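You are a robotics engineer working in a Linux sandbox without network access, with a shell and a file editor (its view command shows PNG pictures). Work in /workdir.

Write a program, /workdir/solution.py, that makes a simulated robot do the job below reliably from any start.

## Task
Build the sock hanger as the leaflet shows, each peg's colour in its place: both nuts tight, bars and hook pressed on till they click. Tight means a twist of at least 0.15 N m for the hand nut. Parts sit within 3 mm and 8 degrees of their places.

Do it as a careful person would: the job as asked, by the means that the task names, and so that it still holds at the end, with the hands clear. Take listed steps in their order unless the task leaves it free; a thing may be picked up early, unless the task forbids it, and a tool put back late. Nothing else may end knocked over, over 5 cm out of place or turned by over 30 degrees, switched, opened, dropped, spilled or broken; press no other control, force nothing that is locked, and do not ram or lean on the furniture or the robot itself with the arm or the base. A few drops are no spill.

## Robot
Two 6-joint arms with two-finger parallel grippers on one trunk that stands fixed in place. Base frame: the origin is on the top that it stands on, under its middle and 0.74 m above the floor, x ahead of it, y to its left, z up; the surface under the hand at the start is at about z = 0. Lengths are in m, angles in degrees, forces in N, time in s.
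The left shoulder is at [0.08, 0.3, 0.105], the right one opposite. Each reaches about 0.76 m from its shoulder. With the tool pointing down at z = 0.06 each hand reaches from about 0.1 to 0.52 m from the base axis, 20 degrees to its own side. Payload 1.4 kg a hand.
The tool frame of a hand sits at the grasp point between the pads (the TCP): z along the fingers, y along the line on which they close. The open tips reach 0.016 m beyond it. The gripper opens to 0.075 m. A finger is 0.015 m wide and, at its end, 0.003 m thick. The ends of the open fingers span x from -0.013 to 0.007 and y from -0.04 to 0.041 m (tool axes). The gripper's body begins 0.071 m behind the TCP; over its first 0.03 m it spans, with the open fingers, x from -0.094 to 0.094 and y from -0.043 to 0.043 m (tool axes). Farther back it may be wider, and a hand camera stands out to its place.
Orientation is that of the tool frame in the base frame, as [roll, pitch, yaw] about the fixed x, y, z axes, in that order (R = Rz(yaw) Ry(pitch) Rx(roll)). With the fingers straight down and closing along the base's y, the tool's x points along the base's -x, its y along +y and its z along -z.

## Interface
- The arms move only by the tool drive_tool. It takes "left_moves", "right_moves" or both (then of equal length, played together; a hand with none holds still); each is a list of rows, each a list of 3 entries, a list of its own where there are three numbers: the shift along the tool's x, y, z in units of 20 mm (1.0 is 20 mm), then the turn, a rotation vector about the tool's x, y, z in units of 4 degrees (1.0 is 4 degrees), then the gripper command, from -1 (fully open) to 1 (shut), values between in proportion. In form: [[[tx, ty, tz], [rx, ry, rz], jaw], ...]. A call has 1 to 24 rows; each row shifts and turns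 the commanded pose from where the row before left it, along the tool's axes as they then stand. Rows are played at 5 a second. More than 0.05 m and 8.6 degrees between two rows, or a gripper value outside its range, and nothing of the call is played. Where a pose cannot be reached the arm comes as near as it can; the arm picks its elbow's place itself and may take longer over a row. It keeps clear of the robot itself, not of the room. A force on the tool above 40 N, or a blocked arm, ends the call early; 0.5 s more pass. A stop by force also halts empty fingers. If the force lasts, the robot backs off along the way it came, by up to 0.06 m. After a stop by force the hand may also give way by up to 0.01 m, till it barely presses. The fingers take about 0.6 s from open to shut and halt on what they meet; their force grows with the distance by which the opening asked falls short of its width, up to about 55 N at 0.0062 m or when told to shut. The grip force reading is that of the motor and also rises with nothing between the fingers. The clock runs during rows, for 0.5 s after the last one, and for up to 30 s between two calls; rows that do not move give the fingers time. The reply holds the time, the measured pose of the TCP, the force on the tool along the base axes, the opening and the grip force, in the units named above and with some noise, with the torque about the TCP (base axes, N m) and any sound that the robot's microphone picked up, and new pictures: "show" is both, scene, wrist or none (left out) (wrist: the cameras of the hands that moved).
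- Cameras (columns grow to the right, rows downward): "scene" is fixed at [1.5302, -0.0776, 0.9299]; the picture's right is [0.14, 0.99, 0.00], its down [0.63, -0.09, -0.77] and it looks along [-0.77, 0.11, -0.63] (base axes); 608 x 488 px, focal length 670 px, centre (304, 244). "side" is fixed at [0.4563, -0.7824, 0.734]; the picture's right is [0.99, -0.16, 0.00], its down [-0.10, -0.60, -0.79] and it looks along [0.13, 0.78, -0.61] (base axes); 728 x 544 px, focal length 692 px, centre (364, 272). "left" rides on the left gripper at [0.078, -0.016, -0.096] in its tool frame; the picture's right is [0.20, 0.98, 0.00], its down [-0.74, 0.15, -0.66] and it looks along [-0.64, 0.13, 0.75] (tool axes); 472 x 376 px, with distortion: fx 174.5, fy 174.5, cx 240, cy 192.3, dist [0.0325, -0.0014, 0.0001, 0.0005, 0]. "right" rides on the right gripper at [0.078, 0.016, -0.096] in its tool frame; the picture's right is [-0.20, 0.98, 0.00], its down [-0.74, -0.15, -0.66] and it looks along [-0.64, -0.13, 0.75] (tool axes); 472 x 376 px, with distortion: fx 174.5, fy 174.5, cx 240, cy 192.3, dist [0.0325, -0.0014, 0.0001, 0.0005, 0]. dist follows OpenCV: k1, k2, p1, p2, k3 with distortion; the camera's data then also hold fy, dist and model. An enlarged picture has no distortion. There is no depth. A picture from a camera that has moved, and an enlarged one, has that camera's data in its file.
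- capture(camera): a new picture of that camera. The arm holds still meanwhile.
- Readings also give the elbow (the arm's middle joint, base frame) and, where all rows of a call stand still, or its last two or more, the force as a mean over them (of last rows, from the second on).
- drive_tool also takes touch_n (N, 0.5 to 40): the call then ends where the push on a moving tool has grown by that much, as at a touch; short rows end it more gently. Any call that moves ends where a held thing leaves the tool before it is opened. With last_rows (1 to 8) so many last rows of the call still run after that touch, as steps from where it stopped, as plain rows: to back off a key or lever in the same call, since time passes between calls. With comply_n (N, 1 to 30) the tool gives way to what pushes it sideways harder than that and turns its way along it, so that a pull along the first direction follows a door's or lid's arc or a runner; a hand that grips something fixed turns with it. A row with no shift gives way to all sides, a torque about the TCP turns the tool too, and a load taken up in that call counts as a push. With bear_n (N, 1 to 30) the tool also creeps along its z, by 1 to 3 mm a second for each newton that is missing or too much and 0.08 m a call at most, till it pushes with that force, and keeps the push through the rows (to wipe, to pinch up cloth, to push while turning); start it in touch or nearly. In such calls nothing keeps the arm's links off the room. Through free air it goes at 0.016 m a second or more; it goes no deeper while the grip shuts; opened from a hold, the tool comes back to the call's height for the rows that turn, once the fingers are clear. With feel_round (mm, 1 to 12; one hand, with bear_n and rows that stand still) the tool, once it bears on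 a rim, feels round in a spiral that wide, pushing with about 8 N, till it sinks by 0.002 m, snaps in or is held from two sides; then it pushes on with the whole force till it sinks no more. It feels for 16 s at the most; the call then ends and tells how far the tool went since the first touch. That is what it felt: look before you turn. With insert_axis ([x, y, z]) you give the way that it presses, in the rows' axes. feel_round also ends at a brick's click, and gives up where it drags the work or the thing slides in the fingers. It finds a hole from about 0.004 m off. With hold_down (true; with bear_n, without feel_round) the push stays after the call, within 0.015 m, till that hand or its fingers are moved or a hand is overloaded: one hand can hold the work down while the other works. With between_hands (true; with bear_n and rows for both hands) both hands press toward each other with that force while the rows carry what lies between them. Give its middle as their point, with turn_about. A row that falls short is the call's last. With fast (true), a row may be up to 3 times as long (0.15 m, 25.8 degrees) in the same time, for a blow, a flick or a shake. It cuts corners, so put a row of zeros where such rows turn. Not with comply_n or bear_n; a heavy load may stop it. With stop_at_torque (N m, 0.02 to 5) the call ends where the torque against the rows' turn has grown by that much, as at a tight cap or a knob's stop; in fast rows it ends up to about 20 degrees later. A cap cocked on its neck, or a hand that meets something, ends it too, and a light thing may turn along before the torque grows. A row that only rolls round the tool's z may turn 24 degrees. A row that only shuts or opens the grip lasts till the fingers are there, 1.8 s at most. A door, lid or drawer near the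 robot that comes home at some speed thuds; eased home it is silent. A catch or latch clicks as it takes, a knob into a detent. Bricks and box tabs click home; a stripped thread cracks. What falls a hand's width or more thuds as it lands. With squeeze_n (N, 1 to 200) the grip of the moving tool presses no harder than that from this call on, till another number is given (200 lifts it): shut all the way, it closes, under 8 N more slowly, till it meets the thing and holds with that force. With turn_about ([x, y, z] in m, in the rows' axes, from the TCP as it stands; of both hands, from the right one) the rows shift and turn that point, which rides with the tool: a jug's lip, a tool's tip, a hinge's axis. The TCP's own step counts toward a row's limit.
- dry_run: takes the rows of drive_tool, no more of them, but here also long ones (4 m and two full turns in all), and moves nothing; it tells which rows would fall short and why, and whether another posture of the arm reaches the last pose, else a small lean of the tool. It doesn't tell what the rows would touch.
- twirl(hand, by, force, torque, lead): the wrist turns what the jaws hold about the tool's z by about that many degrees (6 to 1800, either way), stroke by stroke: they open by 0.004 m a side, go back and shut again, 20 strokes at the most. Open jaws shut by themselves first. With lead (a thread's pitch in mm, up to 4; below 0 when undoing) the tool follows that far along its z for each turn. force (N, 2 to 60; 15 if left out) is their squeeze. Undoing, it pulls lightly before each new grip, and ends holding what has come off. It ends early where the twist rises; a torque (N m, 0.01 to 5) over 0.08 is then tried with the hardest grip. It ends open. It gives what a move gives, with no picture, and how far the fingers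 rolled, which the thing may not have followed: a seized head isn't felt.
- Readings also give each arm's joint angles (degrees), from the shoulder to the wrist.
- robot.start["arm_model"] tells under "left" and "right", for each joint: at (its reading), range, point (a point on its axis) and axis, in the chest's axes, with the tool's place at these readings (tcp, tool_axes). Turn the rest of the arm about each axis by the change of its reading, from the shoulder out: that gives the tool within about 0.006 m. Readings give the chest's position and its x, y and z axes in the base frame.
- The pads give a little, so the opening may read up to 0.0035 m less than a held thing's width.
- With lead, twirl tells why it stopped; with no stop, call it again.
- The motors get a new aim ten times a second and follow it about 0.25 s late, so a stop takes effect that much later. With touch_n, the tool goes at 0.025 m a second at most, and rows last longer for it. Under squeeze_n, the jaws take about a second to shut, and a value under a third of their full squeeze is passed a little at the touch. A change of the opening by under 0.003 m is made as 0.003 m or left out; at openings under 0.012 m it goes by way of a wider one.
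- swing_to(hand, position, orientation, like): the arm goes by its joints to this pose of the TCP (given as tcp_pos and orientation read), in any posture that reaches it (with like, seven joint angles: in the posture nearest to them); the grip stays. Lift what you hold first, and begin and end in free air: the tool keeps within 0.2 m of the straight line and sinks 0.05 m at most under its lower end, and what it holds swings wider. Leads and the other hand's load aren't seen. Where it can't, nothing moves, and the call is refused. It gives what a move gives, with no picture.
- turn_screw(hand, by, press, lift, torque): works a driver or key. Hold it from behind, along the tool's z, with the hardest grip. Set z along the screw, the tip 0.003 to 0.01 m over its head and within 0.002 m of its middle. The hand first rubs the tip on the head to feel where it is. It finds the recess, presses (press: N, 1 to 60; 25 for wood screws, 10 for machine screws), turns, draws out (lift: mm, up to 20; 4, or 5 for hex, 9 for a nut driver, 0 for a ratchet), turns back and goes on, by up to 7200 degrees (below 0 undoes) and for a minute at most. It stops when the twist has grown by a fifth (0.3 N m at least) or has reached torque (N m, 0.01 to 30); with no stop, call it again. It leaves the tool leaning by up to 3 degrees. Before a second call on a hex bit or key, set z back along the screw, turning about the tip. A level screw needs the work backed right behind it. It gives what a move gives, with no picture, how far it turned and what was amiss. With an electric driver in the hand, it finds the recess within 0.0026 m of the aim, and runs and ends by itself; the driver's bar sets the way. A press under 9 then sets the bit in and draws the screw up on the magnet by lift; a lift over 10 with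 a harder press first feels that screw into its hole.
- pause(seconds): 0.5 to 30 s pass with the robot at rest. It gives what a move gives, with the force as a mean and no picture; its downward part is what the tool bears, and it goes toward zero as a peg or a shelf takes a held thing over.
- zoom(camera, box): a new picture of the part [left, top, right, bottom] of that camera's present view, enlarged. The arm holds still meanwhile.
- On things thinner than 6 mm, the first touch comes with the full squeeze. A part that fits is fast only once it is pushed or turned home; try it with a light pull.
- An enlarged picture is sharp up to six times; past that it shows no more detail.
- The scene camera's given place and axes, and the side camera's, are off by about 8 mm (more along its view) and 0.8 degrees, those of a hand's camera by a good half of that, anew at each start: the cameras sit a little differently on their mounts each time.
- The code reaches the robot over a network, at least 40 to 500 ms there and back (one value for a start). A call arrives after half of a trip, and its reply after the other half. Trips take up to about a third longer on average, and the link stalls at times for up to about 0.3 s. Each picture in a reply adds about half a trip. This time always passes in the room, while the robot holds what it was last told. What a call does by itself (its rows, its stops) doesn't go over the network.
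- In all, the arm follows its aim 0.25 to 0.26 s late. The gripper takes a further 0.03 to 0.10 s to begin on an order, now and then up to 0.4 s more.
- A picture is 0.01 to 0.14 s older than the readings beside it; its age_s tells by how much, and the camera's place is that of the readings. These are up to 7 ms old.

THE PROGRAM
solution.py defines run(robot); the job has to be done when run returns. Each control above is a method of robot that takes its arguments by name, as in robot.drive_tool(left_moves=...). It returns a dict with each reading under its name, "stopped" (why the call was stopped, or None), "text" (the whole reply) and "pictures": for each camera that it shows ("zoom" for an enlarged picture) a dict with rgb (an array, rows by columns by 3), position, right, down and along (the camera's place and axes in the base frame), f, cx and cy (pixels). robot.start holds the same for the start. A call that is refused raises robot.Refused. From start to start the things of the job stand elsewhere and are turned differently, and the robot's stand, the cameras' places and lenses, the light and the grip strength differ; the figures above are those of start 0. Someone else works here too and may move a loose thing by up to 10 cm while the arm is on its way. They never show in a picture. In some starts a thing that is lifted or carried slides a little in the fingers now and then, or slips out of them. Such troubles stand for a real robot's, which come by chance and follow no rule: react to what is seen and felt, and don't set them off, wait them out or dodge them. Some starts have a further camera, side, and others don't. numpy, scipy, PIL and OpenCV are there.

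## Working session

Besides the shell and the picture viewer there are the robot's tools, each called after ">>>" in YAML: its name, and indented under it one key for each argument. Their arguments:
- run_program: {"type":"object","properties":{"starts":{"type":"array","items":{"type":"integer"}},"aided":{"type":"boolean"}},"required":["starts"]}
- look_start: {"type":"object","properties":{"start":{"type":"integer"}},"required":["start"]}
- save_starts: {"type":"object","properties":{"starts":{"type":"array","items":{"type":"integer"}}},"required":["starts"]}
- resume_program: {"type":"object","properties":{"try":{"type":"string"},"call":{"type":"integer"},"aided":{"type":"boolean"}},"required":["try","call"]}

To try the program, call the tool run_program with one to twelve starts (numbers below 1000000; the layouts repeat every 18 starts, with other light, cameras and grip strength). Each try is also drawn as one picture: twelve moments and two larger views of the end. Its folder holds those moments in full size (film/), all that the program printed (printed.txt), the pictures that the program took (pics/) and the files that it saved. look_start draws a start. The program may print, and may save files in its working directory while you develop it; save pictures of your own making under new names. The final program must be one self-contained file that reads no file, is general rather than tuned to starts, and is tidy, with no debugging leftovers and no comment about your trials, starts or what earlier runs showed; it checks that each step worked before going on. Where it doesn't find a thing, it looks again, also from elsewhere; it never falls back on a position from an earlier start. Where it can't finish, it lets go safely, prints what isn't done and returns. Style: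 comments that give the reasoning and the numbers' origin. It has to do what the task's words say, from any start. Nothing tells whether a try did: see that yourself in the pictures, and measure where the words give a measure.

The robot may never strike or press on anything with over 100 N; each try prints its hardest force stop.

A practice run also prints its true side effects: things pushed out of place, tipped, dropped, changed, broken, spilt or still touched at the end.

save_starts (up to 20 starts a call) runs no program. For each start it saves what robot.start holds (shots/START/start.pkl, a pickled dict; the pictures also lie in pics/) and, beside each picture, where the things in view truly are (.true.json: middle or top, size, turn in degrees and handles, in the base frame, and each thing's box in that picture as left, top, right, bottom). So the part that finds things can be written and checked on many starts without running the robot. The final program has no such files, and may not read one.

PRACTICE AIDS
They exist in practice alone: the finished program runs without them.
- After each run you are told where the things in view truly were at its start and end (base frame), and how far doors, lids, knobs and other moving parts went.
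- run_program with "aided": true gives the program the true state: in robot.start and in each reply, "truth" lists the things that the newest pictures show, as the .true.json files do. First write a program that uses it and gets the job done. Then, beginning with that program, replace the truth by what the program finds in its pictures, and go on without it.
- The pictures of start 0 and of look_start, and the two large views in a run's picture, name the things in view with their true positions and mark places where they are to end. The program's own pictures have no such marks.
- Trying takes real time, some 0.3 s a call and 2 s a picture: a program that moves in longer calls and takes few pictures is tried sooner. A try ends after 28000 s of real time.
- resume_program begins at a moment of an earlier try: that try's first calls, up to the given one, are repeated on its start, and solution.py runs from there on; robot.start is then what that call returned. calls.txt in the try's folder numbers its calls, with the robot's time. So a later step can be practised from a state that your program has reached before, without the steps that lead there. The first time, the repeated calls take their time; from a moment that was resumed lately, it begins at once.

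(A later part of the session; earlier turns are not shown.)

View /workdir/runs/049_start593456/film.png

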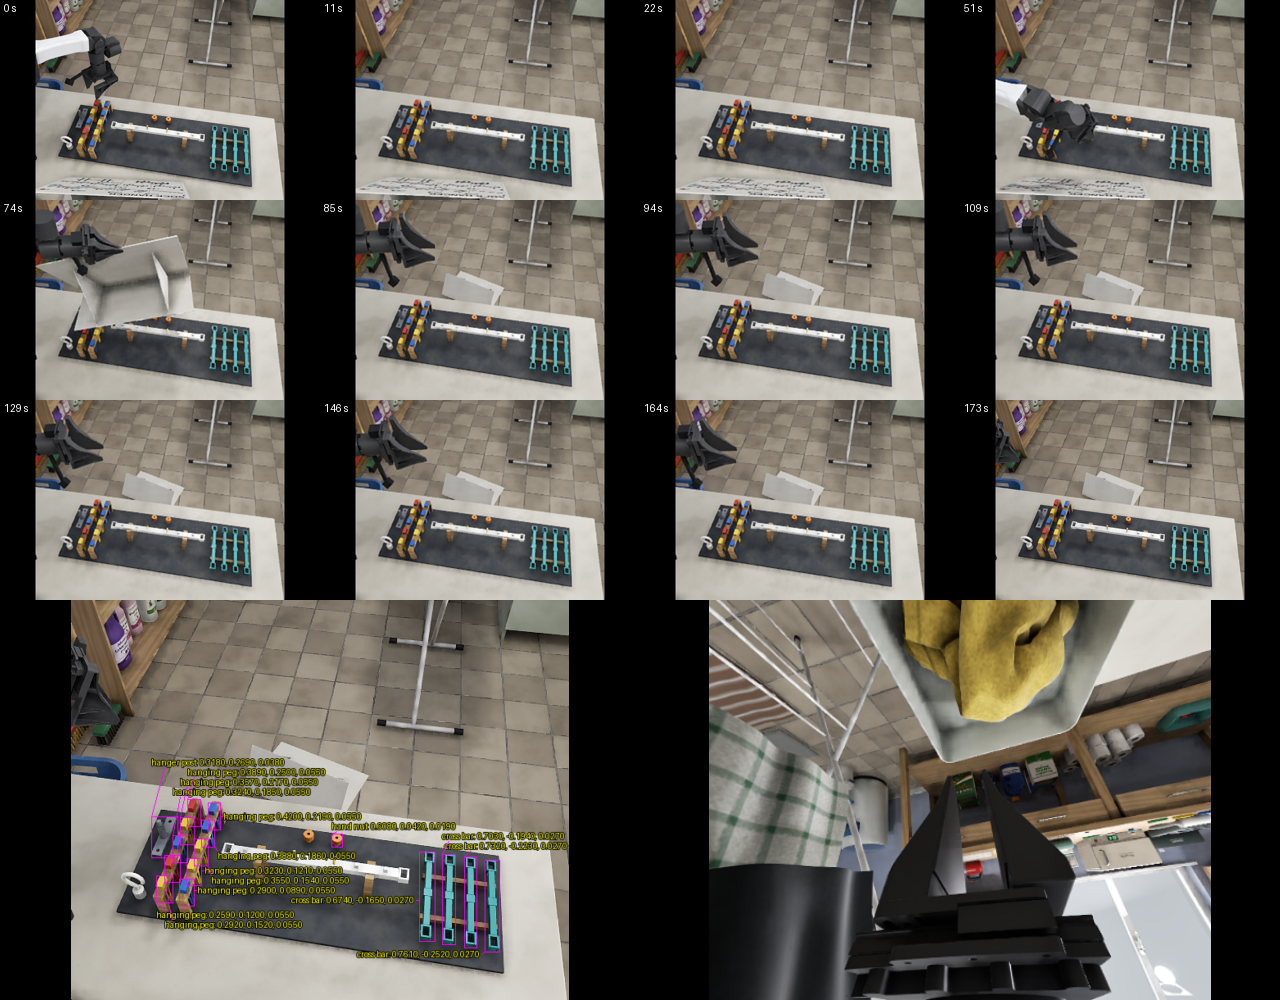

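```bash
cd /workdir; python3 dev/reads.py 049_start593456 36 50 | cut -c1-260; cat src/60_arm.py
```

```text
37 drive_tool left 9 59.0 [ -42.5 -337.9  286.9] [-0.4, -0.8, 0.3] 0.0447 None None
38 swing_to left 0 59.8 [ -43.5 -339.2  285.6] [-0.4, -3.6, 0.9] 0.0447 None None
39 drive_tool left 1 61.1 [ -44.2 -337.1  287. ] [0.4, -4.2, 0.5] 0.0026 None None
40 drive_tool left 6 62.9 [ -44.7 -337.4  320.3] [0.6, 9.2, -8.7] 0.0026 None None
43 drive_tool left 24 73.7 [-127.1   -3.1  496. ] [-0.9, 0.3, -1.7] 0.0026 stopped in row 24 (left hand): the arm was blocked; the commanded pose is now the measured one None
44 swing_to left 0 74.4 [-127.2   -3.5  497.9] [2.1, -0.8, -0.9] 0.0026 None None
45 drive_tool left 18 75.5 [-125.2   -3.7  471.7] [-1.5, 0.8, -4.7] 0.0026 stopped in row 2 (left hand): the force on the tool changed by as much as was asked; the commanded pose now lies on the row's line, as far along as the tool got None
46 swing_to left 0 76.2 [-126.3   -4.7  460. ] [-0.5, 1.2, -2.1] 0.0026 None None
47 drive_tool left 1 77.7 [-124.4   -4.6  469.9] [1.8, -2.0, 2.6] 0.0451 None thud
48 drive_tool left 9 80.1 [-135.1  -26.9  521.9] [-0.3, 0.0, -2.0] 0.0451 None thud


# ---------------------------------------------------------------- the arms

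class Trouble(Exception):
    """A step did not work out."""


class Camera:
    def __init__(self, name, picture, frame):
        self.name, self.frame = name, frame
        self.f, self.centre = picture['f'], np.array([picture['cx'], picture['cy']])
        self.size = np.array(np.shape(picture['rgb'])[1::-1])

    def box_round(self, points):
        """The part of the picture that holds these points, in the picture's own shape."""
        local = apply(inv(self.frame.world()), points)
        pixels = np.clip(self.centre + self.f * local[:, :2] / np.maximum(local[:, 2:], 0.01), 0, self.size)
        half = self.size / 2 * np.clip(np.max(np.ptp(pixels, axis=0) / self.size), 1 / 6, 1)
        middle = np.clip((pixels.min(0) + pixels.max(0)) / 2, half, self.size - half)
        return [int(round(v)) for v in (*(middle - half), *(middle + half))]


class Arm:
    """Joint vectors come in three kinds: as aimed (`aim`), as read (`q`), and as they truly are.
    Friction parts the first two; offsets, sag and play part the last two."""

    STIFFNESS = np.array([80, 80, 80, 10, 10, 10])  # N m a radian, from pressing on the mat
    MASSES = np.array([1.3, 0.85, 0.8, 0.8])  # kg, rough: the three links and the hand
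    # How far a joint's aim is ahead of it, when it comes to rest going back and going forth.
    LAG = np.array([[-0.25, -1.3, -0.7, -0.64, -0.37, -0.25], [0.25, 0.75, 0.42, 0.22, 0.31, 0.25]]) * DEG
    BAND = (LAG[1] - LAG[0]) / 2
    SCATTER = np.array([0.1, 0.13, 0.4, 0.38, 0.1, 0.1]) * DEG  # how much that differs from move to move
    BASE, OFFSET, SAG, SLACK, PLAY = (slice(i, i + 6) for i in range(0, 30, 6))
    SLACK_SIZE = np.array([0.135, 0.01, 0.01, 0.01, 0.06, 0.05]) * DEG  # weight takes it up in the middle joints
    PLAY_SIZE = np.array([0.1, 0.15, 0.2, 0.3, 0.25, 0.25]) * DEG
    ERROR_SIZES = np.r_[np.array([14, 8, 4]) * MM, np.array([0.4, 0.5, 1]) * DEG, np.array([0.5, 0.7, 0.7, 3, 1.8, 2.8]) * DEG,
                        np.array([0.01, 0.1, 0.15, 0.8, 0.8, 0.8]) * DEG, 0.5 * SLACK_SIZE, PLAY_SIZE]

    def __init__(self, robot, side):
        start, self.robot, self.side = robot.start, robot, side
        self.kin = Kinematics(start['arm_model'][side], start['chest position'])
        if side == 'right':
            self.kin.low[0] = -48 * DEG  # any farther, the hand is past the table's edge, among things that aren't mapped
        self.errors, self.slack = np.zeros(30), np.zeros(6)
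        self.errors[self.SLACK] = self.SLACK_SIZE
        self.errors[self.SAG] = np.array([0, 0.1, 0.15, 0.6, 0.6, 0.6]) * DEG
        self.lag, self.lag_var = self.LAG.copy(), np.tile(0.3 * self.BAND, (2, 1)) ** 2

        self.hand = Frame(self.tool_reading(start), name=side)
        self.told_mount = inv(self.hand.T) @ camera_pose(start['pictures'][side])
        self.camera = Camera(side, start['pictures'][side], Frame(self.told_mount.copy(), spread(5, 0.5), self.hand))
        self.palm = Frame(np.eye(4), None, self.hand, palm_shape(self.told_mount), 'palm')
        self.palm_skin = self.palm.shape.skin(16 * MM)
        self.extremes = np.concatenate([self.palm.shape.solids[0].corners[4:], self.palm.shape.solids[-1].corners[::2]])
        self.fingers = [Frame(np.eye(4), None, self.hand, FINGER_SHAPES[s], 'finger') for s in (-1, 1)]
        self.links = [Frame(np.eye(4), shape=shape, name='link') for shape in LINK_SHAPES]
        self.foot = Frame(shift(*self.kin.base), shape=FOOT_SHAPE, name='foot')
        self.aim, self.jaw, self.load, self.held = None, -1.0, None, 0.0
        self.bear()

        # The hand is degrees off its reading; yet pointing down straight ahead, its tips are off by millimetres only.
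        self.q = self.seen_at = self.kin.joints(self.hand.T) * (0, 1, 1, 1, 0, 0)
        cov, rates = np.diag(self.ERROR_SIZES ** 2), self.error_rates()[:3]
        self.cov = self.first_cov = cov - cov @ rates.T @ np.linalg.solve(rates @ cov @ rates.T + (7 * MM) ** 2 * np.eye(3), rates @ cov)
        self.strayed = 0.0
        self.read(start)

    def bodies(self):
        return [self.palm] + self.fingers + self.links

    # --- where the hand truly is

    def bear(self, force=(0, 0, 0), point=(0, 0, 0)):
        """From now on the joints are aimed so as to stand a force (base axes) at a point of the tool."""
        self.outer = np.array(force, float), np.array(point, float)

    def outer_torques(self, q):
        force, point = self.outer
        return force @ self.kin.jacobian(q, apply(self.kin.tool(q), point))[:3]

    def strength(self, q, point):
        """How hard a point of the tool can press down. A joint that is aimed 23 degrees past its place
        counts as blocked, and the robot stops at 40 N, which its reading reaches some newtons early."""
        levers = self.kin.jacobian(q, apply(self.kin.tool(q), point))[2]
        return min(34.0, 20 * DEG / np.abs(levers / self.STIFFNESS).max())

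    def torques(self, q):
        T, points, axes = self.kin.chain(q)
        centres = np.r_[(points[1:4] + points[2:5]) / 2, [apply(T, (-0.035, 0, -0.1))]]
        weights = np.einsum('jk,jmk->jm', axes, np.cross(centres - points[:, None], -9.81 * UP)) * self.MASSES
        return np.sum(weights * (np.arange(4) >= np.array([0, 0, 1, 2, 3, 3])[:, None]), 1) + self.outer_torques(q)

    def bend(self, q, way=0):
        """True joints less read ones. In its gear's slack a joint lags the way that it last went."""
        return (self.errors[self.OFFSET] + self.errors[self.PLAY] + self.errors[self.SAG] * self.torques(q)
                - self.errors[self.SLACK] * np.where(way, way, self.slack))

    def base(self):
        return step_pose(shift(*self.kin.base), self.errors[self.BASE]) @ shift(*-self.kin.base)

    def joints(self, tools=None):
        """True joints for true tool poses (the present one if left out)."""
        return self.kin.joints(inv(self.base()) @ (self.hand.T if tools is None else tools))

    def reading_for(self, true, way=0):
        return true - self.bend(true - self.bend(self.q), way)

    def error_rates(self):
        """How the hand moves, along its own axes, with each of the errors."""
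        true = self.q + self.bend(self.q)
        T, J = self.kin.tool(true), self.kin.jacobian(true)
        base = np.eye(6)
        base[:3, 3:] = np.cross(np.eye(3), T[:3, 3] - self.kin.base).T
        return np.kron(np.eye(2), T[:3, :3].T) @ np.c_[base, J, J * self.torques(self.q), -J * self.slack, J]

    def set_joints(self, q):
        # What the other errors leave over holds for some 20 degrees round the posture of the last look.
        strayed = max(self.strayed, np.abs(q - self.seen_at).max())
        scale = np.ones(30)
        scale[self.PLAY] = kept = math.exp((self.strayed - strayed) / (20 * DEG))
        moved = np.abs(q - self.q).max() > 0.1 * DEG
        self.errors, self.cov, self.strayed = self.errors * scale, self.cov * np.outer(scale, scale), strayed
        self.cov[self.PLAY, self.PLAY] += np.diag(self.PLAY_SIZE ** 2) * (1 - kept ** 2 + 0.04 * moved)
        self.slack = np.clip(self.slack + (q - self.q) / self.SLACK_SIZE, -1, 1)
        self.q = q
        self.place()

    def place(self):
        T, points, axes = self.kin.chain(self.q + self.bend(self.q))
        H = self.error_rates()
        self.hand.T, self.hand.cov = self.base() @ T, H @ self.cov @ H.T + spread(0.05, 0.02)
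        for link, a, b in zip(self.links, points[1:], points[2:]):
            link.T = self.base() @ pose(np.c_[np.cross(axes[1], unit(b - a)), axes[1], unit(b - a)], a)

    def learn_place(self, before, cov):
        """Takes a fitted pose of the hand (it was thought at `before`) into the errors."""
        gain = self.cov @ self.error_rates().T @ np.linalg.inv(self.hand.cov)
        fitted = self.hand.T
        self.cov = self.cov - gain @ (self.hand.cov - cov) @ gain.T
        self.errors = self.errors + gain @ pose_step(before, fitted)
        self.place()
        self.errors[self.PLAY] += np.nan_to_num(self.joints(fitted) - self.joints())
        self.seen_at, self.strayed = self.q, 0.0
        self.place()

    def trust(self, cov):
        self.cov = cov
        self.place()

    def tool_reading(self, reply):
        angles = Rotation.from_euler('xyz', reply[self.side + '_orientation'], degrees=True)
        return pose(angles.as_matrix(), reply[self.side + '_tcp_pos'])

    def read(self, reply):
        # The tool's pose is told ten times finer than the joint angles are.
        q = self.kin.joints(self.tool_reading(reply))
        told = self.kin.from_reading(reply[self.side + '_joint angles'])
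        self.set_joints(q if np.all(np.abs(q - told) < 0.5 * DEG) else told)
        self.width, self.force = reply[self.side + '_grip_width'], np.array(reply[self.side + '_wrist_force'])
        self.torque = np.array(reply[self.side + '_wrist_torque'])
        for finger, side in zip(self.fingers, (-1, 1)):
            finger.T = shift(y=side * self.width / 2)

    # --- the arm as an obstacle

    def skin(self, opening):
        return np.concatenate([self.palm_skin] + [FINGER_SKINS[s] + (0, s * opening / 2, 0) for s in (-1, 1)])

    def layout(self, joints):
        """Tool poses, and points along the links, for a batch of true joints."""
        tools, points, _ = self.kin.chain(joints)
        parts = np.linspace(0, 1, 6)[:, None, None, None]
        along = points[:, 1:4] + parts * (points[:, 2:5] - points[:, 1:4])
        return self.base() @ tools, apply(self.base(), np.moveaxis(along, 0, 1).reshape(len(tools), -1, 3))

    # --- moving

    def raised(self, T, height):
        """A tool pose lifted by the shoulder alone. Unlike a straight lift, this is never out of reach."""
        out, base = unit((apply(T, -TCP_FROM_WRIST) - self.kin.base) * (1, 1, 0)), shift(*self.kin.base)
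        return base @ pose(rot_exp(np.cross(out, UP) * height / (out @ (T[:3, 3] - self.kin.base)))) @ inv(base) @ T

    def hover(self, T, back=8 * MM):
        """Where the open fingers are clear of what they hold at T; a finger that is underneath has to be drawn out."""
        return T @ shift(z=-0.03) if abs(T[2, 1]) > 0.45 else self.raised(T @ shift(z=-back), 0.022)

    def aim_for(self, q, way=0):
        """The aim that brings the readings to q, for joints that come moving this way (-1, 0 or 1)."""
        back, forth = self.lag
        return q + (back + forth + way * (forth - back)) / 2 - self.outer_torques(q) / self.STIFFNESS

    def learn_lag(self, before, way):
        """Each joint that was sent one way shows how far it trails that way (a Kalman filter for each)."""
        self.lag_var += min(1.0, 0.003 + np.abs(self.q - before).max() / (60 * DEG)) * (0.15 * self.BAND) ** 2
        if self.aim is not None:
            gain = self.lag_var / (self.lag_var + self.SCATTER ** 2) * (np.array([[-1], [1]]) == way)
            miss = np.clip(self.aim - self.aim_for(self.q, way), -3 * self.SCATTER, 3 * self.SCATTER)
            self.lag = np.clip(self.lag + gain * miss, self.LAG - self.BAND, self.LAG + self.BAND)
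            self.lag_var *= 1 - gain

    def swing(self, aim):
        """Sets the joints' aim outright, whatever it was before."""
        T = self.kin.tool(aim)
        reply = self.robot.swing_to(hand=self.side, position=T[:3, 3].tolist(), like=self.kin.to_reading(aim),
                                    orientation=Rotation.from_matrix(T[:3, :3]).as_euler('xyz', degrees=True).tolist())
        self.aim = aim
        return self.took(reply)

    def regain_aim(self):
        """Rows start from the aim, so a lost one is set anew; failing that, it is close to the readings."""
        if self.aim is None:
            with contextlib.suppress(self.robot.Refused):
                self.swing(self.aim_for(self.q))
        if self.aim is None:
            self.aim = self.aim_for(self.q)

    def took(self, reply):
        self.read(reply)
        if reply['stopped'] or any(key.startswith(self.side + ' hand out of reach') for key in reply):
            self.aim = None  # the robot has changed the aim, and doesn't tell to what
        if self.load is not None and ('left the tool' in str(reply['stopped']) or self.width < min(2 * MM, self.held - MM)):
            part, self.load = self.load, None
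            part.T, part.parent = part.world(), ROOM
            self.bear()
            raise Trouble(f'the {part.name} slipped from the fingers')
        return reply

    def nudge(self, T, free=True):
        """One step to a tool pose, each joint aimed past its mark by what friction holds back.
        A joint that is right already is aimed at its place, where friction keeps it."""
        true = self.joints(T)
        if self.kin.margin(true) < -6 * DEG:
            raise Trouble(f'out of the {self.side} arm\'s reach')
        before, step = self.q, self.reading_for(true) - self.q
        way = np.sign(step) * (np.abs(step) > 0.3 * self.SCATTER)
        try:
            reply = self.swing(self.aim_for(self.reading_for(true, way), way))
        except self.robot.Refused as refusal:
            raise Trouble(f'the {self.side} arm would not move ({refusal})')
        self.learn_lag(before, way * free)
        return reply

    def settle(self, T, within=1.5 * MM, tries=6):
        """Nudges till the TCP is this close to a pose along each axis; every step scatters a little."""
        for _ in range(tries):
            turn = np.linalg.norm(pose_step(self.hand.T, T)[3:])
            if np.all(np.abs(T[:3, 3] - self.hand.T[:3, 3]) < within) and turn < 1.5 * DEG:
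                break
            self.nudge(T)

    def play(self, aims, **options):
        """Plays joint aims as rows; an aim that is the present one holds still."""
        self.regain_aim()
        aims = list(aims)
        while True:
            tools = self.kin.tool(np.array([self.aim] + aims))
            steps = [np.round(pose_step(a, b), 9) for a, b in zip(tools, tools[1:])]
            long = [np.linalg.norm(s[:3]) > 0.049 or np.linalg.norm(s[3:]) > 8.5 * DEG for s in steps]
            if not any(long):
                break
            i = long.index(True)
            aims.insert(i, (([self.aim] + aims)[i] + aims[i]) / 2)
        rows = [[(s[:3] / 0.02).tolist(), (s[3:] / (4 * DEG)).tolist(), float(self.jaw)] for s in steps]
        for first in range(0, len(rows), 24):
            try:
                reply = self.robot.drive_tool(**{self.side + '_moves': rows[first:first + 24]}, **options)
            except self.robot.Refused as refusal:
                raise Trouble(f'the {self.side} arm would not move ({refusal})')
            self.aim = aims[:first + 24][-1]
            self.took(reply)
            if self.aim is None:
                break
        return reply

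    def follow(self, path, pace=1.0, free=True, **options):
        """Goes along a dense path of true joints, easing in and out."""
        tools = self.kin.tool(path)
        steps = np.array([pose_step(a, b) for a, b in zip(tools, tools[1:])])
        cost = np.maximum(np.linalg.norm(steps[:, :3], axis=1) / 0.038, np.linalg.norm(steps[:, 3:], axis=1) / (6.5 * DEG))
        done = np.r_[0, np.cumsum(np.maximum(cost, np.abs(np.diff(path, axis=0)).max(1) / (9 * DEG)) + 1e-9)] / pace
        count = 2
        while True:
            speed = np.minimum(1, np.minimum(0.45 * np.arange(1, count + 1), 0.3 * np.arange(count, 0, -1)))
            if speed.sum() >= done[-1]:
                break
            count += 1
        marks = np.cumsum(speed) / speed.sum() * done[-1]
        before, way, aims = self.q, np.zeros(6), []
        stuck = before
        for true in np.transpose([np.interp(marks, done, column) for column in path.T]):
            want = self.reading_for(true)
            way = np.where(np.abs(want - stuck) > 0.15 * DEG, np.sign(want - stuck), way)
            stuck = np.where(np.abs(want - stuck) > 0.15 * DEG, want, stuck)
            aims.append(np.clip(self.aim_for(self.reading_for(true, way), way), self.kin.low, self.kin.high))
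        reply = self.play(aims, **options)
        self.slack = np.where(way, way, self.slack)
        self.place()
        self.learn_lag(before, way * free)
        return reply

    def line(self, A, B):
        """True joints along the straight way between two tool poses."""
        step = pose_step(A, B)
        count = int(max(np.linalg.norm(step[:3]) / 0.012, np.linalg.norm(step[3:]) / (3 * DEG))) + 2
        return self.joints(np.array([step_pose(A, part * step) for part in np.linspace(0, 1, count)]))

    def slide(self, T, pace=0.6, **options):
        path = self.line(self.hand.T, T)
        if self.kin.margin(path).min() < -6 * DEG:
            raise Trouble(f'out of the {self.side} arm\'s reach')
        return self.follow(path, pace, **options)

    def set_jaws(self, opening, squeeze=None):
        self.jaw = float(np.clip(1 - 2 * opening / FULL_OPENING, -1, 1))
        self.regain_aim()
        return self.play([self.aim], **({'squeeze_n': squeeze} if squeeze else {}))
```

```bash
cd /workdir; cat src/70_cell.py; cat src/40_kinematics.py
```

```text
# ---------------------------------------------------------------- the workplace

def cube(middle, half):
    return np.asarray(middle) + np.array(list(np.ndindex(2, 2, 2))) * 2 * np.asarray(half) - half


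def spaced(path, step):
    """The same path of joints in even steps."""
    done = np.r_[0, np.cumsum(np.linalg.norm(np.diff(path, axis=0) * (1, 1, 1, 0.6, 0.6, 0.4), axis=1) + 1e-9)]
    marks = np.linspace(0, done[-1], int(done[-1] / step) + 3)
    return np.transpose([np.interp(marks, done, column) for column in path.T])


def relaxed(path, faults):
    """Bends a path, like a taut string, away from where it has faults (Gauss-Newton)."""
    for turn in range(26):
        path = spaced(path, max(5 - 0.17 * turn, 2.2 - 0.02 * turn) * DEG)
        trials = path[1:-1, None] + 0.002 * np.eye(7, 6, -1)
        miss = faults(trials.reshape(-1, 6)).reshape(len(trials), 7, -1) + 4 * MM
        if turn > 15 and miss.max() < 2.5 * MM:
            break
        weight = (miss[:, :1] > 0) / np.sqrt(1 + np.sum(miss[:, :1] > 0, 2, keepdims=True))
        rates = (miss[:, 1:] - miss[:, :1]) / 0.002 * weight
        bend = np.diff(np.eye(len(path)), 2, axis=0)
        tension = 0.002 * np.kron(bend.T @ bend + 0.01 * np.eye(len(path)), np.eye(6))[6:-6, 6:-6]
        pull = (rates @ (miss[:, :1] * weight).transpose(0, 2, 1)).ravel() + 0.002 * (bend.T @ bend @ path)[1:-1].ravel()
        step = np.linalg.solve(block_diag(*(rates @ rates.transpose(0, 2, 1))) + tension + 0.001 * np.eye(len(pull)), pull)
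        path[1:-1] -= np.clip(step, -5 * DEG, 5 * DEG).reshape(-1, 6)
    return path


class Cell:
    """All that is known of the workplace, with the means to look at it and to move in it."""

    # Postures in which an arm is well out of the other one's way.
    HOME = {'left': np.array([-6, -25, 75, 76, 0, 0]) * DEG, 'right': np.array([-45, 20, 55, 80, 0, 0]) * DEG}

    def __init__(self, robot):
        self.robot, pictures = robot, robot.start['pictures']
        self.arms = [Arm(robot, side) for side in ('left', 'right')]
        self.fixed = [Camera(name, pictures[name], Frame(camera_pose(pictures[name]), spread((8, 8, 14), 0.8)))
                      for name in ('scene', 'side') if name in pictures]
        self.stand = [Frame(np.eye(4), shape=TRUNK_SHAPE, name='trunk')] + [arm.foot for arm in self.arms]
        self.things, self.random = [], np.random.default_rng(0)
        self.missed = []  # things that are being looked for, and may yet be where they were

    def add(self, name, T, parent=ROOM):
        self.things.append(Frame(T, None, parent, SHAPES[name], name))
        return self.things[-1]

    def other(self, arm):
        return self.arms[arm is self.arms[0]]

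    def kit(self):
        return [thing for thing in self.things if thing.name != 'leaflet']

    def scene(self):
        return self.things + self.stand + [body for arm in self.arms for body in arm.bodies()]

    # --- looking

    def snap(self, camera, points=None):
        """An enlarged picture of the region that holds these points (the whole view if left out)."""
        arm = next((arm for arm in self.arms if arm.camera is camera), None)
        if arm and crook(arm.q) < 40 * DEG:
            self.robot.pause(seconds=0.8)  # an outstretched arm quivers after a move
        box = [0, 0, *map(int, camera.size)] if points is None else camera.box_round(points)
        picture = self.robot.zoom(camera=camera.name, box=box)['pictures']['zoom']
        if arm:
            q = arm.kin.joints(camera_pose(picture) @ inv(arm.told_mount))
            arm.set_joints(q if np.all(np.abs(q - arm.q) < 2 * DEG) else arm.q)
        return View(picture, camera.frame)

    def refit_tray(self):
        """The tray slides a little under side loads, and more if something catches on it."""
        region = apply(self.tray.T, cube((0, 0, 0.06), (0.3, 0.12, 0.06)))
        views = [self.snap(camera, region) for camera in self.fixed]
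        for doubt, tries in ((4, 1), (15, 4), (40, 6)):
            self.tray.cov = standing(doubt, doubt / 4)
            fit = Fit(views, self.kit(), self.scene(), [self.tray]).solve(tries)
            say('tray', pose_step(fit.priors[0], self.tray.T) * MMD)
            if fit.agrees():
                return
            fit.undo()

    def fit(self, shots, free, bodies, attempts=4):
        """Takes pictures (each shot is a camera and a region), and fits the `free` frames to them, and with
        these the cameras and hands concerned. If the views don't bear that out, it waits till all is still
        and tries harder with new ones, then looks whether the tray has slid, then doubts the hands."""
        views = [self.snap(*shot) for shot in shots]
        eyes = [view.eye for view in views]
        arms = {arm: arm.cov for arm in self.arms if any(arm.hand in frame.chain() for frame in eyes + bodies)}
        free = [arm.hand for arm in arms] + [camera.frame for camera in self.fixed if camera.frame in eyes] + free
        unsure = any(np.trace(arm.hand.cov[:3, :3]) > (8 * MM) ** 2 for arm in arms)
        for attempt in range(attempts if arms else 2):
            if attempt == 1:
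                self.robot.pause(seconds=1.5)
                views = [self.snap(*shot) for shot in shots]
            if attempt == 2:
                self.refit_tray()
            if attempt == 3:
                views = views + [self.snap(arm.camera) for arm in arms if arm.camera.frame in eyes]
                for arm in arms:
                    arm.trust(arm.cov + arm.first_cov)
            fit = Fit(views, bodies, self.scene(), free).solve(5 if attempt or unsure else 1)
            if fit.agrees():
                return fit
            fit.undo()
        for arm, cov in arms.items():
            arm.trust(cov)
        return fit

    def keep(self, fit, body=None, least=0.4):
        """Undoes a fit that is not borne out or doesn't show the body. Else the hands and the fixed cameras
        are calibrated by it, though not beyond some tenths of a millimetre, as the shapes have their faults."""
        if not (fit.agrees() and fit.shows(body, least)):
            fit.undo()
            return False
        for arm in self.arms:
            if arm.hand in fit.free:
                info = np.linalg.inv(fit.cov_of(arm.hand) + spread(0.25, 0.1)) + 0.02 * np.linalg.inv(arm.hand.cov)
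                arm.learn_place(fit.priors[fit.free.index(arm.hand)], np.linalg.inv(info))
        for camera in self.fixed:
            if camera.frame in fit.free:
                camera.frame.cov = fit.cov_of(camera.frame) + spread((0.3, 0.3, 1), 0.02)
        return True

    def find_mount(self, arm):
        """The fingers, open and nearly shut, show where the camera truly sits on the hand."""
        for opening in (FULL_OPENING, 0.02):
            arm.set_jaws(opening)
            tips = np.concatenate([apply(finger.world(), cube((-0.02, 0, -0.012), (0.032, 0.014, 0.034))) for finger in arm.fingers])
            fit = Fit([self.snap(arm.camera, tips)], arm.fingers, self.scene(), [arm.camera.frame]).solve()
            if fit.support()[0] < 0.4:
                fit.undo()
                return False
            arm.camera.frame.cov = fit.cov + spread(0.4, 0.1)
        return True

    # --- moving

    def gaps(self, arm, joints, opening, ignore=(), load=None, reach=0.03):
        """The gap from each point of an arm and its load to all else, for a batch of true joints."""
        tools, links = arm.layout(joints)
        skin = arm.skin(opening)
        if load is not None:
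            skin = np.r_[skin, apply(load.T, SKINS[load.name])]
        points = skin @ tools[:, :3, :3].transpose(0, 2, 1) + tools[:, None, :3, 3]
        shoulder, upper = links[:, :1], unit(links[:, 3:4] - links[:, :1])
        along = np.clip(np.sum((points - shoulder) * upper, 2, keepdims=True), 0, UPPER_ARM)
        own = np.linalg.norm(points - shoulder - along * upper, axis=2) - LINK_RADIUS - 8 * MM
        of_skin = np.minimum(np.minimum(points[..., 2], own), reach)
        of_links = np.full(links.shape[:2], reach + LINK_RADIUS)
        low, high = points.min(1), points.max(1)
        for body in self.scene() + self.missed:
            if body in ignore or body is arm.load or body in arm.bodies():
                continue
            T = body.world()
            corners = apply(T, cube(body.shape.middle, (body.shape.high - body.shape.low) / 2))
            near = np.nonzero(np.all((high > corners.min(0) - reach) & (low < corners.max(0) + reach), 1))[0]
            if len(near):
                of_skin[near] = np.minimum(of_skin[near], body.shape.gap(apply(inv(T), points[near]), reach))
            if body is not arm.foot and corners[:, 2].max() > 0.135:
                of_links = np.minimum(of_links, body.shape.gap(apply(inv(T), links), reach + LINK_RADIUS))
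        if load is not None and load.shape.radius > 0.15:  # it moves with the arm, so it may come 1 cm nearer to it
            T = tools @ load.T
            of_links = np.minimum(of_links, load.shape.gap((links - T[:, None, :3, 3]) @ T[:, :3, :3], reach + LINK_RADIUS) + 0.01)
        return np.c_[of_skin, of_links - LINK_RADIUS]

    def route(self, arm, goal, opening, room, lean=math.pi):
        """A path of true joints that keeps `room` from things (near its ends, what these have)
        and leans the hand by no more than `lean`; None if none is found."""
        start = arm.joints()
        ends = np.array([start, goal])
        had, tips = self.gaps(arm, ends, opening, load=arm.load, reach=room), arm.kin.tool(ends)
        least, play = np.minimum(had.min(0) - MM, 4 * MM), min(4 * DEG, *arm.kin.margin(ends))

        def faults(joints):
            """By how much each demand is missed, in metres or, for angles, as an arc of 0.2 m."""
            tools = arm.kin.tool(joints)
            away = np.linalg.norm(tools[:, None, :3, 3] - tips[:, :3, 3], axis=2)
            need = np.minimum(room, (had.min(1) - 4 * MM + 0.12 * away).min(1))
            leaning = np.arccos(np.clip((tools[:, :3, :3] @ tips[0, 2, :3])[:, 2], -1, 1))
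            return np.c_[np.maximum(need[:, None], least) - self.gaps(arm, joints, opening, load=arm.load, reach=room + 6 * MM),
                         0.2 * (leaning - lean), 0.2 * (play - 2 * DEG - arm.kin.margin(joints))]

        # Drawing the shoulder back raises the hand from any posture.
        arches = [np.array([start, start - back, goal - back, goal]) for back in np.outer((0, 6, 12, 22), np.eye(6)[1] * DEG)]
        for k, arch in enumerate(arches + arches[::-1]):
            path = spaced(arch if k < len(arches) else relaxed(arch, faults), 1.5 * DEG)
            if all(faults(path[i::5]).max() < max(MM, (k - 3) * max(1.2 * MM, 0.13 * had.min())) for i in range(min(5, len(path)))):
                return path
        return None

    def draw_back(self, arm):
        """Draws a load out from under things, level and toward the wrist, if that way is free."""
        T = shift(*-0.06 * unit((arm.hand.T[:3, 2] + 0.3 * (arm.hand.T[:3, 3] - arm.kin.base)) * (1, 1, 0))) @ arm.hand.T
        path = arm.line(arm.hand.T, T)
        free = arm.load is not None and arm.kin.margin(path).min() > 0 and self.gaps(arm, path[1:], arm.width, load=arm.load).min() > MM
        if free:
            arm.slide(T, 0.4)
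        return free

    def travel(self, arm, T, opening=None, pace=1.0, room=0.018, lean=math.pi):
        goal = arm.joints(T) if np.ndim(T) == 2 else T
        if arm.kin.margin(goal) < -3 * DEG:
            raise Trouble(f'out of the {arm.side} arm\'s reach')
        for attempt in range(4):
            path = self.route(arm, goal, max(arm.width, opening or 0), room, lean)
            if path is not None:
                break
            if attempt == 3 or not self.draw_back(arm):
                raise Trouble(f'no free way for the {arm.side} arm')
        if opening is not None:
            arm.jaw = 1 - 2 * opening / FULL_OPENING
        reply = arm.follow(path, pace)
        if reply['stopped']:
            raise Trouble(f'the {arm.side} arm was stopped: {reply["stopped"]}')

    def rest(self, arm):
        if np.abs(arm.joints() - self.HOME[arm.side]).max() > 3 * DEG:
            self.travel(arm, self.HOME[arm.side])


# ---------------------------------------------------------------- kinematics

# Link lengths (m), worked out from the joint axes in arm_model.
SHOULDER, UPPER_ARM, FOREARM, WRIST = 0.02, 0.264, 0.25224, 0.0739
FOREARM_BEND = 13.76 * DEG
TCP_FROM_WRIST = np.array([0.044, 0.0, 0.1664])


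def turns(axis, angles):
    """Rotation matrices about x, y or z (0, 1, 2) for an array of angles."""
    out = np.zeros(np.shape(angles) + (3, 3))
    i, j = (axis + 1) % 3, (axis + 2) % 3
    out[..., axis, axis] = 1
    out[..., i, i] = out[..., j, j] = np.cos(angles)
    out[..., j, i], out[..., i, j] = np.sin(angles), -np.sin(angles)
    return out


def poses(rot, pos):
    rot, pos = np.asarray(rot), np.asarray(pos, float)
    out = np.zeros(np.broadcast_shapes(rot.shape[:-2], pos.shape[:-1]) + (4, 4))
    out[..., :3, :3], out[..., :3, 3], out[..., 3, 3] = rot, pos, 1
    return out


def pointing(heading, tilt, roll=0.0):
    """Tool axes for fingers that lean out of the vertical by `tilt`, toward `heading`."""
    return turns(2, heading) @ turns(1, np.pi - np.asarray(tilt)) @ turns(2, roll)


def crook(q):
    """How far the elbow is from straight."""
    return q[..., 2] - FOREARM_BEND


class Kinematics:
    """Joint vectors hold the six real joints (radians): swing, shoulder, elbow, wrist pitch,
    wrist yaw and roll, signed alike for both arms. All methods take batches."""

    REAL = [0, 1, 3, 4, 5, 6]
    ZERO = np.array([0, 0, 0, 0, 90, 0])

    def __init__(self, model, chest):
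        mirror = np.sign(model['axis'][0][2])
        self.signs = np.array([mirror, 1, 1, 1, mirror, mirror])
        self.base = np.add(chest, [*model['point'][0][:2], model['point'][1][2]]).round(3)
        self.low, self.high = np.sort([self.from_reading(side) for side in np.transpose(model['range'])], 0)

    def from_reading(self, angles):
        return (np.asarray(angles, float)[self.REAL] - self.ZERO) * self.signs * DEG

    def to_reading(self, q):
        return np.insert(q / DEG * self.signs + self.ZERO, 2, 0.0).tolist()

    def chain(self, q):
        """The tool's pose, a point on each joint's axis, and each axis."""
        q = np.moveaxis(np.asarray(q, float), -1, 0)
        swing = turns(2, q[0])
        links = [swing @ turns(1, a) for a in (q[1], q[1] + q[2] - FOREARM_BEND, q[1] + q[2] + q[3])]
        points = [self.base + 0 * swing[..., 0], self.base + SHOULDER * swing[..., 0]]
        for link, length in zip(links, (UPPER_ARM, FOREARM, WRIST)):
            points.append(points[-1] + length * link[..., 2])
        rot = links[2] @ turns(0, q[4]) @ turns(2, q[5])
        axes = [swing[..., 2]] + 3 * [swing[..., 1]] + [links[2][..., 0], rot[..., 2]]
        return poses(rot, points[-1] + rot @ TCP_FROM_WRIST), np.stack(points + points[-1:], -2), np.stack(axes, -2)

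    def tool(self, q):
        return self.chain(q)[0]

    def jacobian(self, q, point=None):
        """Shift of a point on the tool (the TCP if left out) and turn, per radian of each joint."""
        T, points, axes = self.chain(q)
        return np.r_[np.cross(axes, (T[:3, 3] if point is None else point) - points).T, axes.T]

    def joints(self, T):
        """The elbow-up posture for a tool pose; NaN where the arm is too short."""
        rot = T[..., :3, :3]
        wrist = T[..., :3, 3] - rot @ TCP_FROM_WRIST - self.base
        swing = np.arctan2(wrist[..., 1], wrist[..., 0])
        rot = turns(2, -swing) @ rot
        pitch = np.arctan2(rot[..., 0, 2], rot[..., 2, 2]) % (2 * math.pi)
        yaw, roll = -np.arcsin(np.clip(rot[..., 1, 2], -1, 1)), np.arctan2(rot[..., 1, 0], rot[..., 1, 1])
        out = np.hypot(wrist[..., 0], wrist[..., 1]) - SHOULDER - WRIST * np.sin(pitch)
        up = wrist[..., 2] - WRIST * np.cos(pitch)
        cosine = (out ** 2 + up ** 2 - UPPER_ARM ** 2 - FOREARM ** 2) / (2 * UPPER_ARM * FOREARM)
        bend = np.arccos(np.where(np.abs(cosine) < 1, cosine, np.nan))
        shoulder = np.arctan2(out, up) - np.arctan2(FOREARM * np.sin(bend), UPPER_ARM + FOREARM * np.cos(bend))
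        elbow = bend + FOREARM_BEND
        return np.stack([swing, shoulder, elbow, pitch - shoulder - elbow, yaw, roll], -1)

    def margin(self, q):
        """How far the nearest joint is from its stop (radians). A straight elbow counts as one, and so does
        the wrist's fold: where its pitch and yaw add up to over 145 degrees, the pitch stays short of its aim."""
        fold = np.abs(q[..., 3:5]).sum(-1)
        room = np.minimum(np.minimum(q - self.low, self.high - q).min(-1), np.minimum(crook(q) - 12 * DEG, 142 * DEG - fold))
        return np.nan_to_num(room, nan=-1.0)
```

```bash
cd /workdir; cat dev/aims.py; cat dev/reads.py; cat dev/hooks.py | head -120
```

```text
"""Rebuilds the joint aims of logged runs; saves (run, n, side, name, aim, q, width) rows."""
import sys,glob
exec(open('/workdir/dev/replay.py').read())
rows=[]
for d in sorted(glob.glob(sys.argv[1])):
    try: S,LG,FF=pickle.load(open(d+'/log.pkl','rb'))
    except Exception: continue
    kin={s:Kinematics(S['arm_model'][s],S['chest position']) for s in ('left','right')}
    aim={s:None for s in kin}
    for n,name,kw,r,note in LG:
        if not isinstance(r,dict) or 'left_joint angles' not in r: continue
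        for s in kin:
            moved=False
            if name=='swing_to' and kw['hand']==s:
                aim[s]=pose(Rotation.from_euler('xyz',kw['orientation'],degrees=True).as_matrix(),kw['position']); moved=True
            elif s+'_moves' in kw and aim[s] is not None:
                moved=True
                for t,w,j in kw[s+'_moves']: aim[s]=step_pose(aim[s],np.r_[np.array(t)*.02,np.array(w)*4*DEG])
            if moved and (r['stopped'] or any(k.startswith(s+' hand out of reach') for k in r)): aim[s]=None
            if aim[s] is not None and (moved or name=='pause'):
                rows.append((d[5:],n,s,name,kin[s].joints(aim[s])/DEG,kin[s].from_reading(r[s+'_joint angles'])/DEG,r[s+'_grip_width']))
pickle.dump(rows,open('/tmp/aims.pkl','wb')); print(len(rows))
import sys
exec(open('/workdir/dev/lg.py').read())
run,lo,hi=sys.argv[1],int(sys.argv[2]),int(sys.argv[3])
d,S,LOG,FF,K=load(run)
for n,name,kw,r,note in LOG:
    if lo<=n<=hi and name!='zoom':
        h='right' if ('right_moves' in kw or kw.get('hand')=='right') else 'left'
        T=rd(r,h)
        print(n,name,h,len(kw.get(h+'_moves',[])),round(r['time'],1),(inv(KIT)@T)[:3,3].round(4)*1e3,r[h+'_wrist_force'],r[h+'_grip_width'],r['stopped'],r.get('heard'))


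# ================= DEV HOOKS =================
import pickle,time,traceback
np.set_printoptions(precision=2,suppress=True,linewidth=190)
LOG=[]; FITS=[]; MMD=np.array([1e3]*3+[1/DEG]*3)
KIT=pose(rot_z(-45*DEG),(0.5165,-0.0075,0))
def at(u,v,z,a=0): return KIT@pose(rot_z(a*DEG),np.array([u,v,z])*MM)
def kp(u,v,z,heading,tilt,roll=0): return KIT@pose(pointing(heading*DEG,tilt*DEG,roll*DEG),np.array([u,v,z])*MM)
class Spy:
    me=None
    def __init__(s,robot): s.r=robot; s.start=robot.start; s.Refused=robot.Refused; s.n=0; s.t=robot.start.get('time',0); s.note={}; Spy.me=s; s.cell=None
    def __getattr__(s,name):
        if name.startswith('__'): raise AttributeError(name)
        f=getattr(s.r,name)
        def g(**kw):
            r=f(**kw); s.n+=1; s.t=r.get('time',s.t)
            rec={k:v for k,v in r.items() if k!='pictures'}
            rec['pictures']={c:{k:v for k,v in p.items() if k!='rgb'} for c,p in (r.get('pictures') or {}).items()}
            for p in (r.get('pictures') or {}).values(): p['call']=s.n
            LOG.append((s.n,name,kw,rec,dict(s.note,wall=time.time())))
            if r.get('stopped'): say('STOPPED',name,r['stopped'])
            extra=[k for k in r if k not in KNOWN and name!='zoom']
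            extra=[k for k in extra if not k.startswith('stop')]
            if extra: say('EXTRA',{k:r[k] for k in extra})
            return r
        return g
    def save(s):
        pickle.dump(({k:v for k,v in s.start.items() if k!='pictures'},LOG,FITS),open('log.pkl','wb'))
KNOWN={'stopped','text','time','pictures','chest position','chest axes','truth'}|{h+'_'+k for h in('left','right') for k in('tcp_pos','orientation','wrist_force','wrist_torque','grip_width','grasp_force','joint angles','elbow','mean force')}|{h+" joints allow a turn about the tool's z of" for h in('left','right')}
LINES=[]
def say(*a):
    LINES.append(f'[{Spy.me.n} {Spy.me.t:.0f}s] '+' '.join(str(x) for x in a))
_vinit=View.__init__
def _vi(self,picture,eye):
    _vinit(self,picture,eye); self.call=picture.get('call',0); self.pic={k:v for k,v in picture.items() if k!='rgb'}
View.__init__=_vi
_solve=Fit.solve
def _fs(self,tries=1):
    t=time.process_time(); _solve(self,tries)
    FITS.append(dict(n=Spy.me.n,views=[(v.call,v.pic,v.eye.world()) for v in self.views],bodies=[(b.name,b.world(),b in self.bodies,b in self.free) for b in self.scene],
        sup={(v.call,self.scene.index(b)):(float(h.mean()) if len(h) else 0,len(h)) for (v,b),h in self.matched.items()},free=[(f.name,f.world(),np.sqrt(np.diag(self.cov_of(f)))) for f in self.free],strayed=self.strayed(),
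        arms={a.side:(a.q.copy(),a.hand.T.copy(),a.camera.frame.T.copy(),a.width) for a in Spy.me.cell.arms} if Spy.me.cell else {},cpu=time.process_time()-t,note=dict(Spy.me.note)))
    st=self.strayed().reshape(-1,6)*MMD
    say('fit',len(FITS)-1,'%.2f/%d'%self.support()+('' if self.agrees() else ' BAD'+str([round(self.support(None,v)[0],2) for v in self.views]))+(' x%d'%tries if tries>1 else ''),' '.join(f'{f.name or "cam"}:{np.linalg.norm(x[:3]):.1f},{np.linalg.norm(x[3:]):.1f}'+('(%.2f/%d)'%self.support(f) if f.shape is not None else '') for f,x in zip(self.free,st)),'cpu%.1f'%FITS[-1]['cpu'])
    return self
Fit.solve=_fs
def guarded(fn,tail=25):
    def run(robot):
        rb=Spy(robot)
        try: fn(rb)
        except Exception: say(traceback.format_exc()[-900:])
        finally:
            rb.save(); open('trace.txt','w').write('\n'.join(LINES)+'\n'); print('\n'.join(LINES[-tail:] if tail else [l for l in LINES if '] fit ' not in l][-12:]))
    return run
ROW=[['blue','yellow','yellow','blue','blue'],['yellow','red','blue','yellow','red']]
def known_survey(rb):
    c=TOP()(rb); rb.cell=c
    c.tray=c.add('tray',KIT.copy()); c.spine=c.add('spine',at(0,0,88))
    for i in range(4): c.add('bar',at(222.7+41*i,0,20))
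    for r in (0,1):
        for i in range(5): c.add(ROW[r][i],at(RACK_ROWS[r],46*(i-2),76))
    c.add('nut',at(30,100,8)); c.add('nut',at(-30,100,8)); c.add('post',at(-335.3,55,8,90)); c.add('hook',at(-335.2,-85,8))
    for t in c.things[1:]: t.T=inv(KIT)@t.T; t.parent=c.tray
    V=[View(rb.start['pictures'][k.name],k.frame) for k in c.fixed]; refs=list(c.things)
    c.leaflet=L=c.add('leaflet',at(-74,-173,0)); L.cov=spread((12,8,.01),(.01,.01,5))
    for v in V: c.keep(Fit([v],refs,c.scene(),[v.eye]).solve())
    best=None
    for a in (-8,-4,0,4,8):
        for u in (-60,-75,-90):
            L.T=at(u,-175,0,a); L.cov=spread((6,6,.01),(.01,.01,2)); f=Fit(V,[L],c.scene(),[L]); _solve(f); s=f.support()[0]
            if best is None or s>best[0]: best=(s,L.T)
    L.T=best[1]; say('leaflet',round(best[0],2),pose_step(KIT,L.T)*MMD)
    return c
def who(c,a,q,w,load=None):
    S=c.scene(); g0=c.gaps(a,q[None],w,ignore=S,load=load,reach=.03).min(); out={'own':round(g0*1e3,1)} if g0<.0299 else {}
    for b in S:
        g=c.gaps(a,q[None],w,ignore=[x for x in S if x is not b],load=load,reach=.03).min()
        if g<g0-1e-6: out[b.name+str(S.index(b))]=round(g*1e3,1)
    return {k:float(v) for k,v in out.items()}
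_route=Cell.route
def _rt(self,arm,goal,opening,*a):
    t=time.process_time()
    try:
        r=_route(self,arm,goal,opening,*a)
        for q in (arm.joints(),goal) if r is None else (): say('noroute',q/DEG,who(self,arm,q,opening,arm.load))
        return r
    finally:
        if time.process_time()-t>2: say('route cpu %.1f'%(time.process_time()-t))
Cell.route=_rt
import io,base64,zlib
def _shared():
    d={'shape:'+k:v for k,v in SHAPES.items()}; d.update({'fs%d'%k:v for k,v in FINGER_SHAPES.items()}); d.update({'ls%d'%k:v for k,v in enumerate(LINK_SHAPES)})
    d.update(foot=FOOT_SHAPE,trunk=TRUNK_SHAPE,robot=Spy.me,room=ROOM,unknown=UNKNOWN_SHAPE); d.update({'cls:'+k:v for k,v in globals().items() if isinstance(v,type) and v.__module__==Cell.__module__}); return d
def checkpoint(c,name):
    ids={id(v):k for k,v in _shared().items()}
    class P(pickle.Pickler):
        def persistent_id(s,o): return ids.get(id(o))
    f=io.BytesIO(); P(f,4).dump((Spy.me.n,c)); open(f'cp_{name}.pkl','wb').write(zlib.compress(f.getvalue())); say('checkpoint',name)
def restore(rb):
    sh=_shared()
    class U(pickle.Unpickler):
        def persistent_load(s,k): return sh[k]
    rb.n,c=U(io.BytesIO(zlib.decompress(base64.b64decode(CHECKPOINT)))).load(); rb.cell=c
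    for a in c.arms:
        if len(a.errors)==24:
            C=np.diag(np.r_[np.zeros(18),(.5*a.SLACK_SIZE)**2,np.zeros(6)]); ix=np.r_[0:18,24:30]; C[np.ix_(ix,ix)]=a.cov; a.cov=C; a.errors=np.r_[a.errors[:18],a.SLACK_SIZE,a.errors[18:]]; a.slack=np.zeros(6)
    c.__class__=TOP()
    for t in c.things[1:]:
        if t.parent is None: t.parent=ROOM
    c.tray.parent=ROOM; c.arms[1].kin.low[0]=-48*DEG
    if not hasattr(c,'leaflet_home'): c.leaflet_home=None
    c.missed=[]
    if not hasattr(c,'fast'): c.fast=set(); c.colours=COLOURS
    if not hasattr(c,'ends'): c.ends={t:[Station(t.parent,pose(rot_z(k*math.pi),t.T[:3,3]*(1,1,t.name!='bar')),.01,.003) for k in (0,1)] for t in c.things if t.parent not in (ROOM,c.tray)}
    for a in c.arms:
        a.held=getattr(a,'held',0); a.extremes=np.concatenate([a.palm.shape.solids[0].corners[4:], a.palm.shape.solids[-1].corners[::2]])
        if not hasattr(a,'first_cov'): a.first_cov=np.diag(a.ERROR_SIZES**2)
        if not hasattr(a,'lag_var'): a.lag,a.lag_var,a.seen_at,a.strayed=a.LAG.copy(),np.tile(0.3*a.BAND,(2,1))**2,a.q,0.0
    if type(rb.r).__name__=='Mock': rb.r.adopt(c)
```

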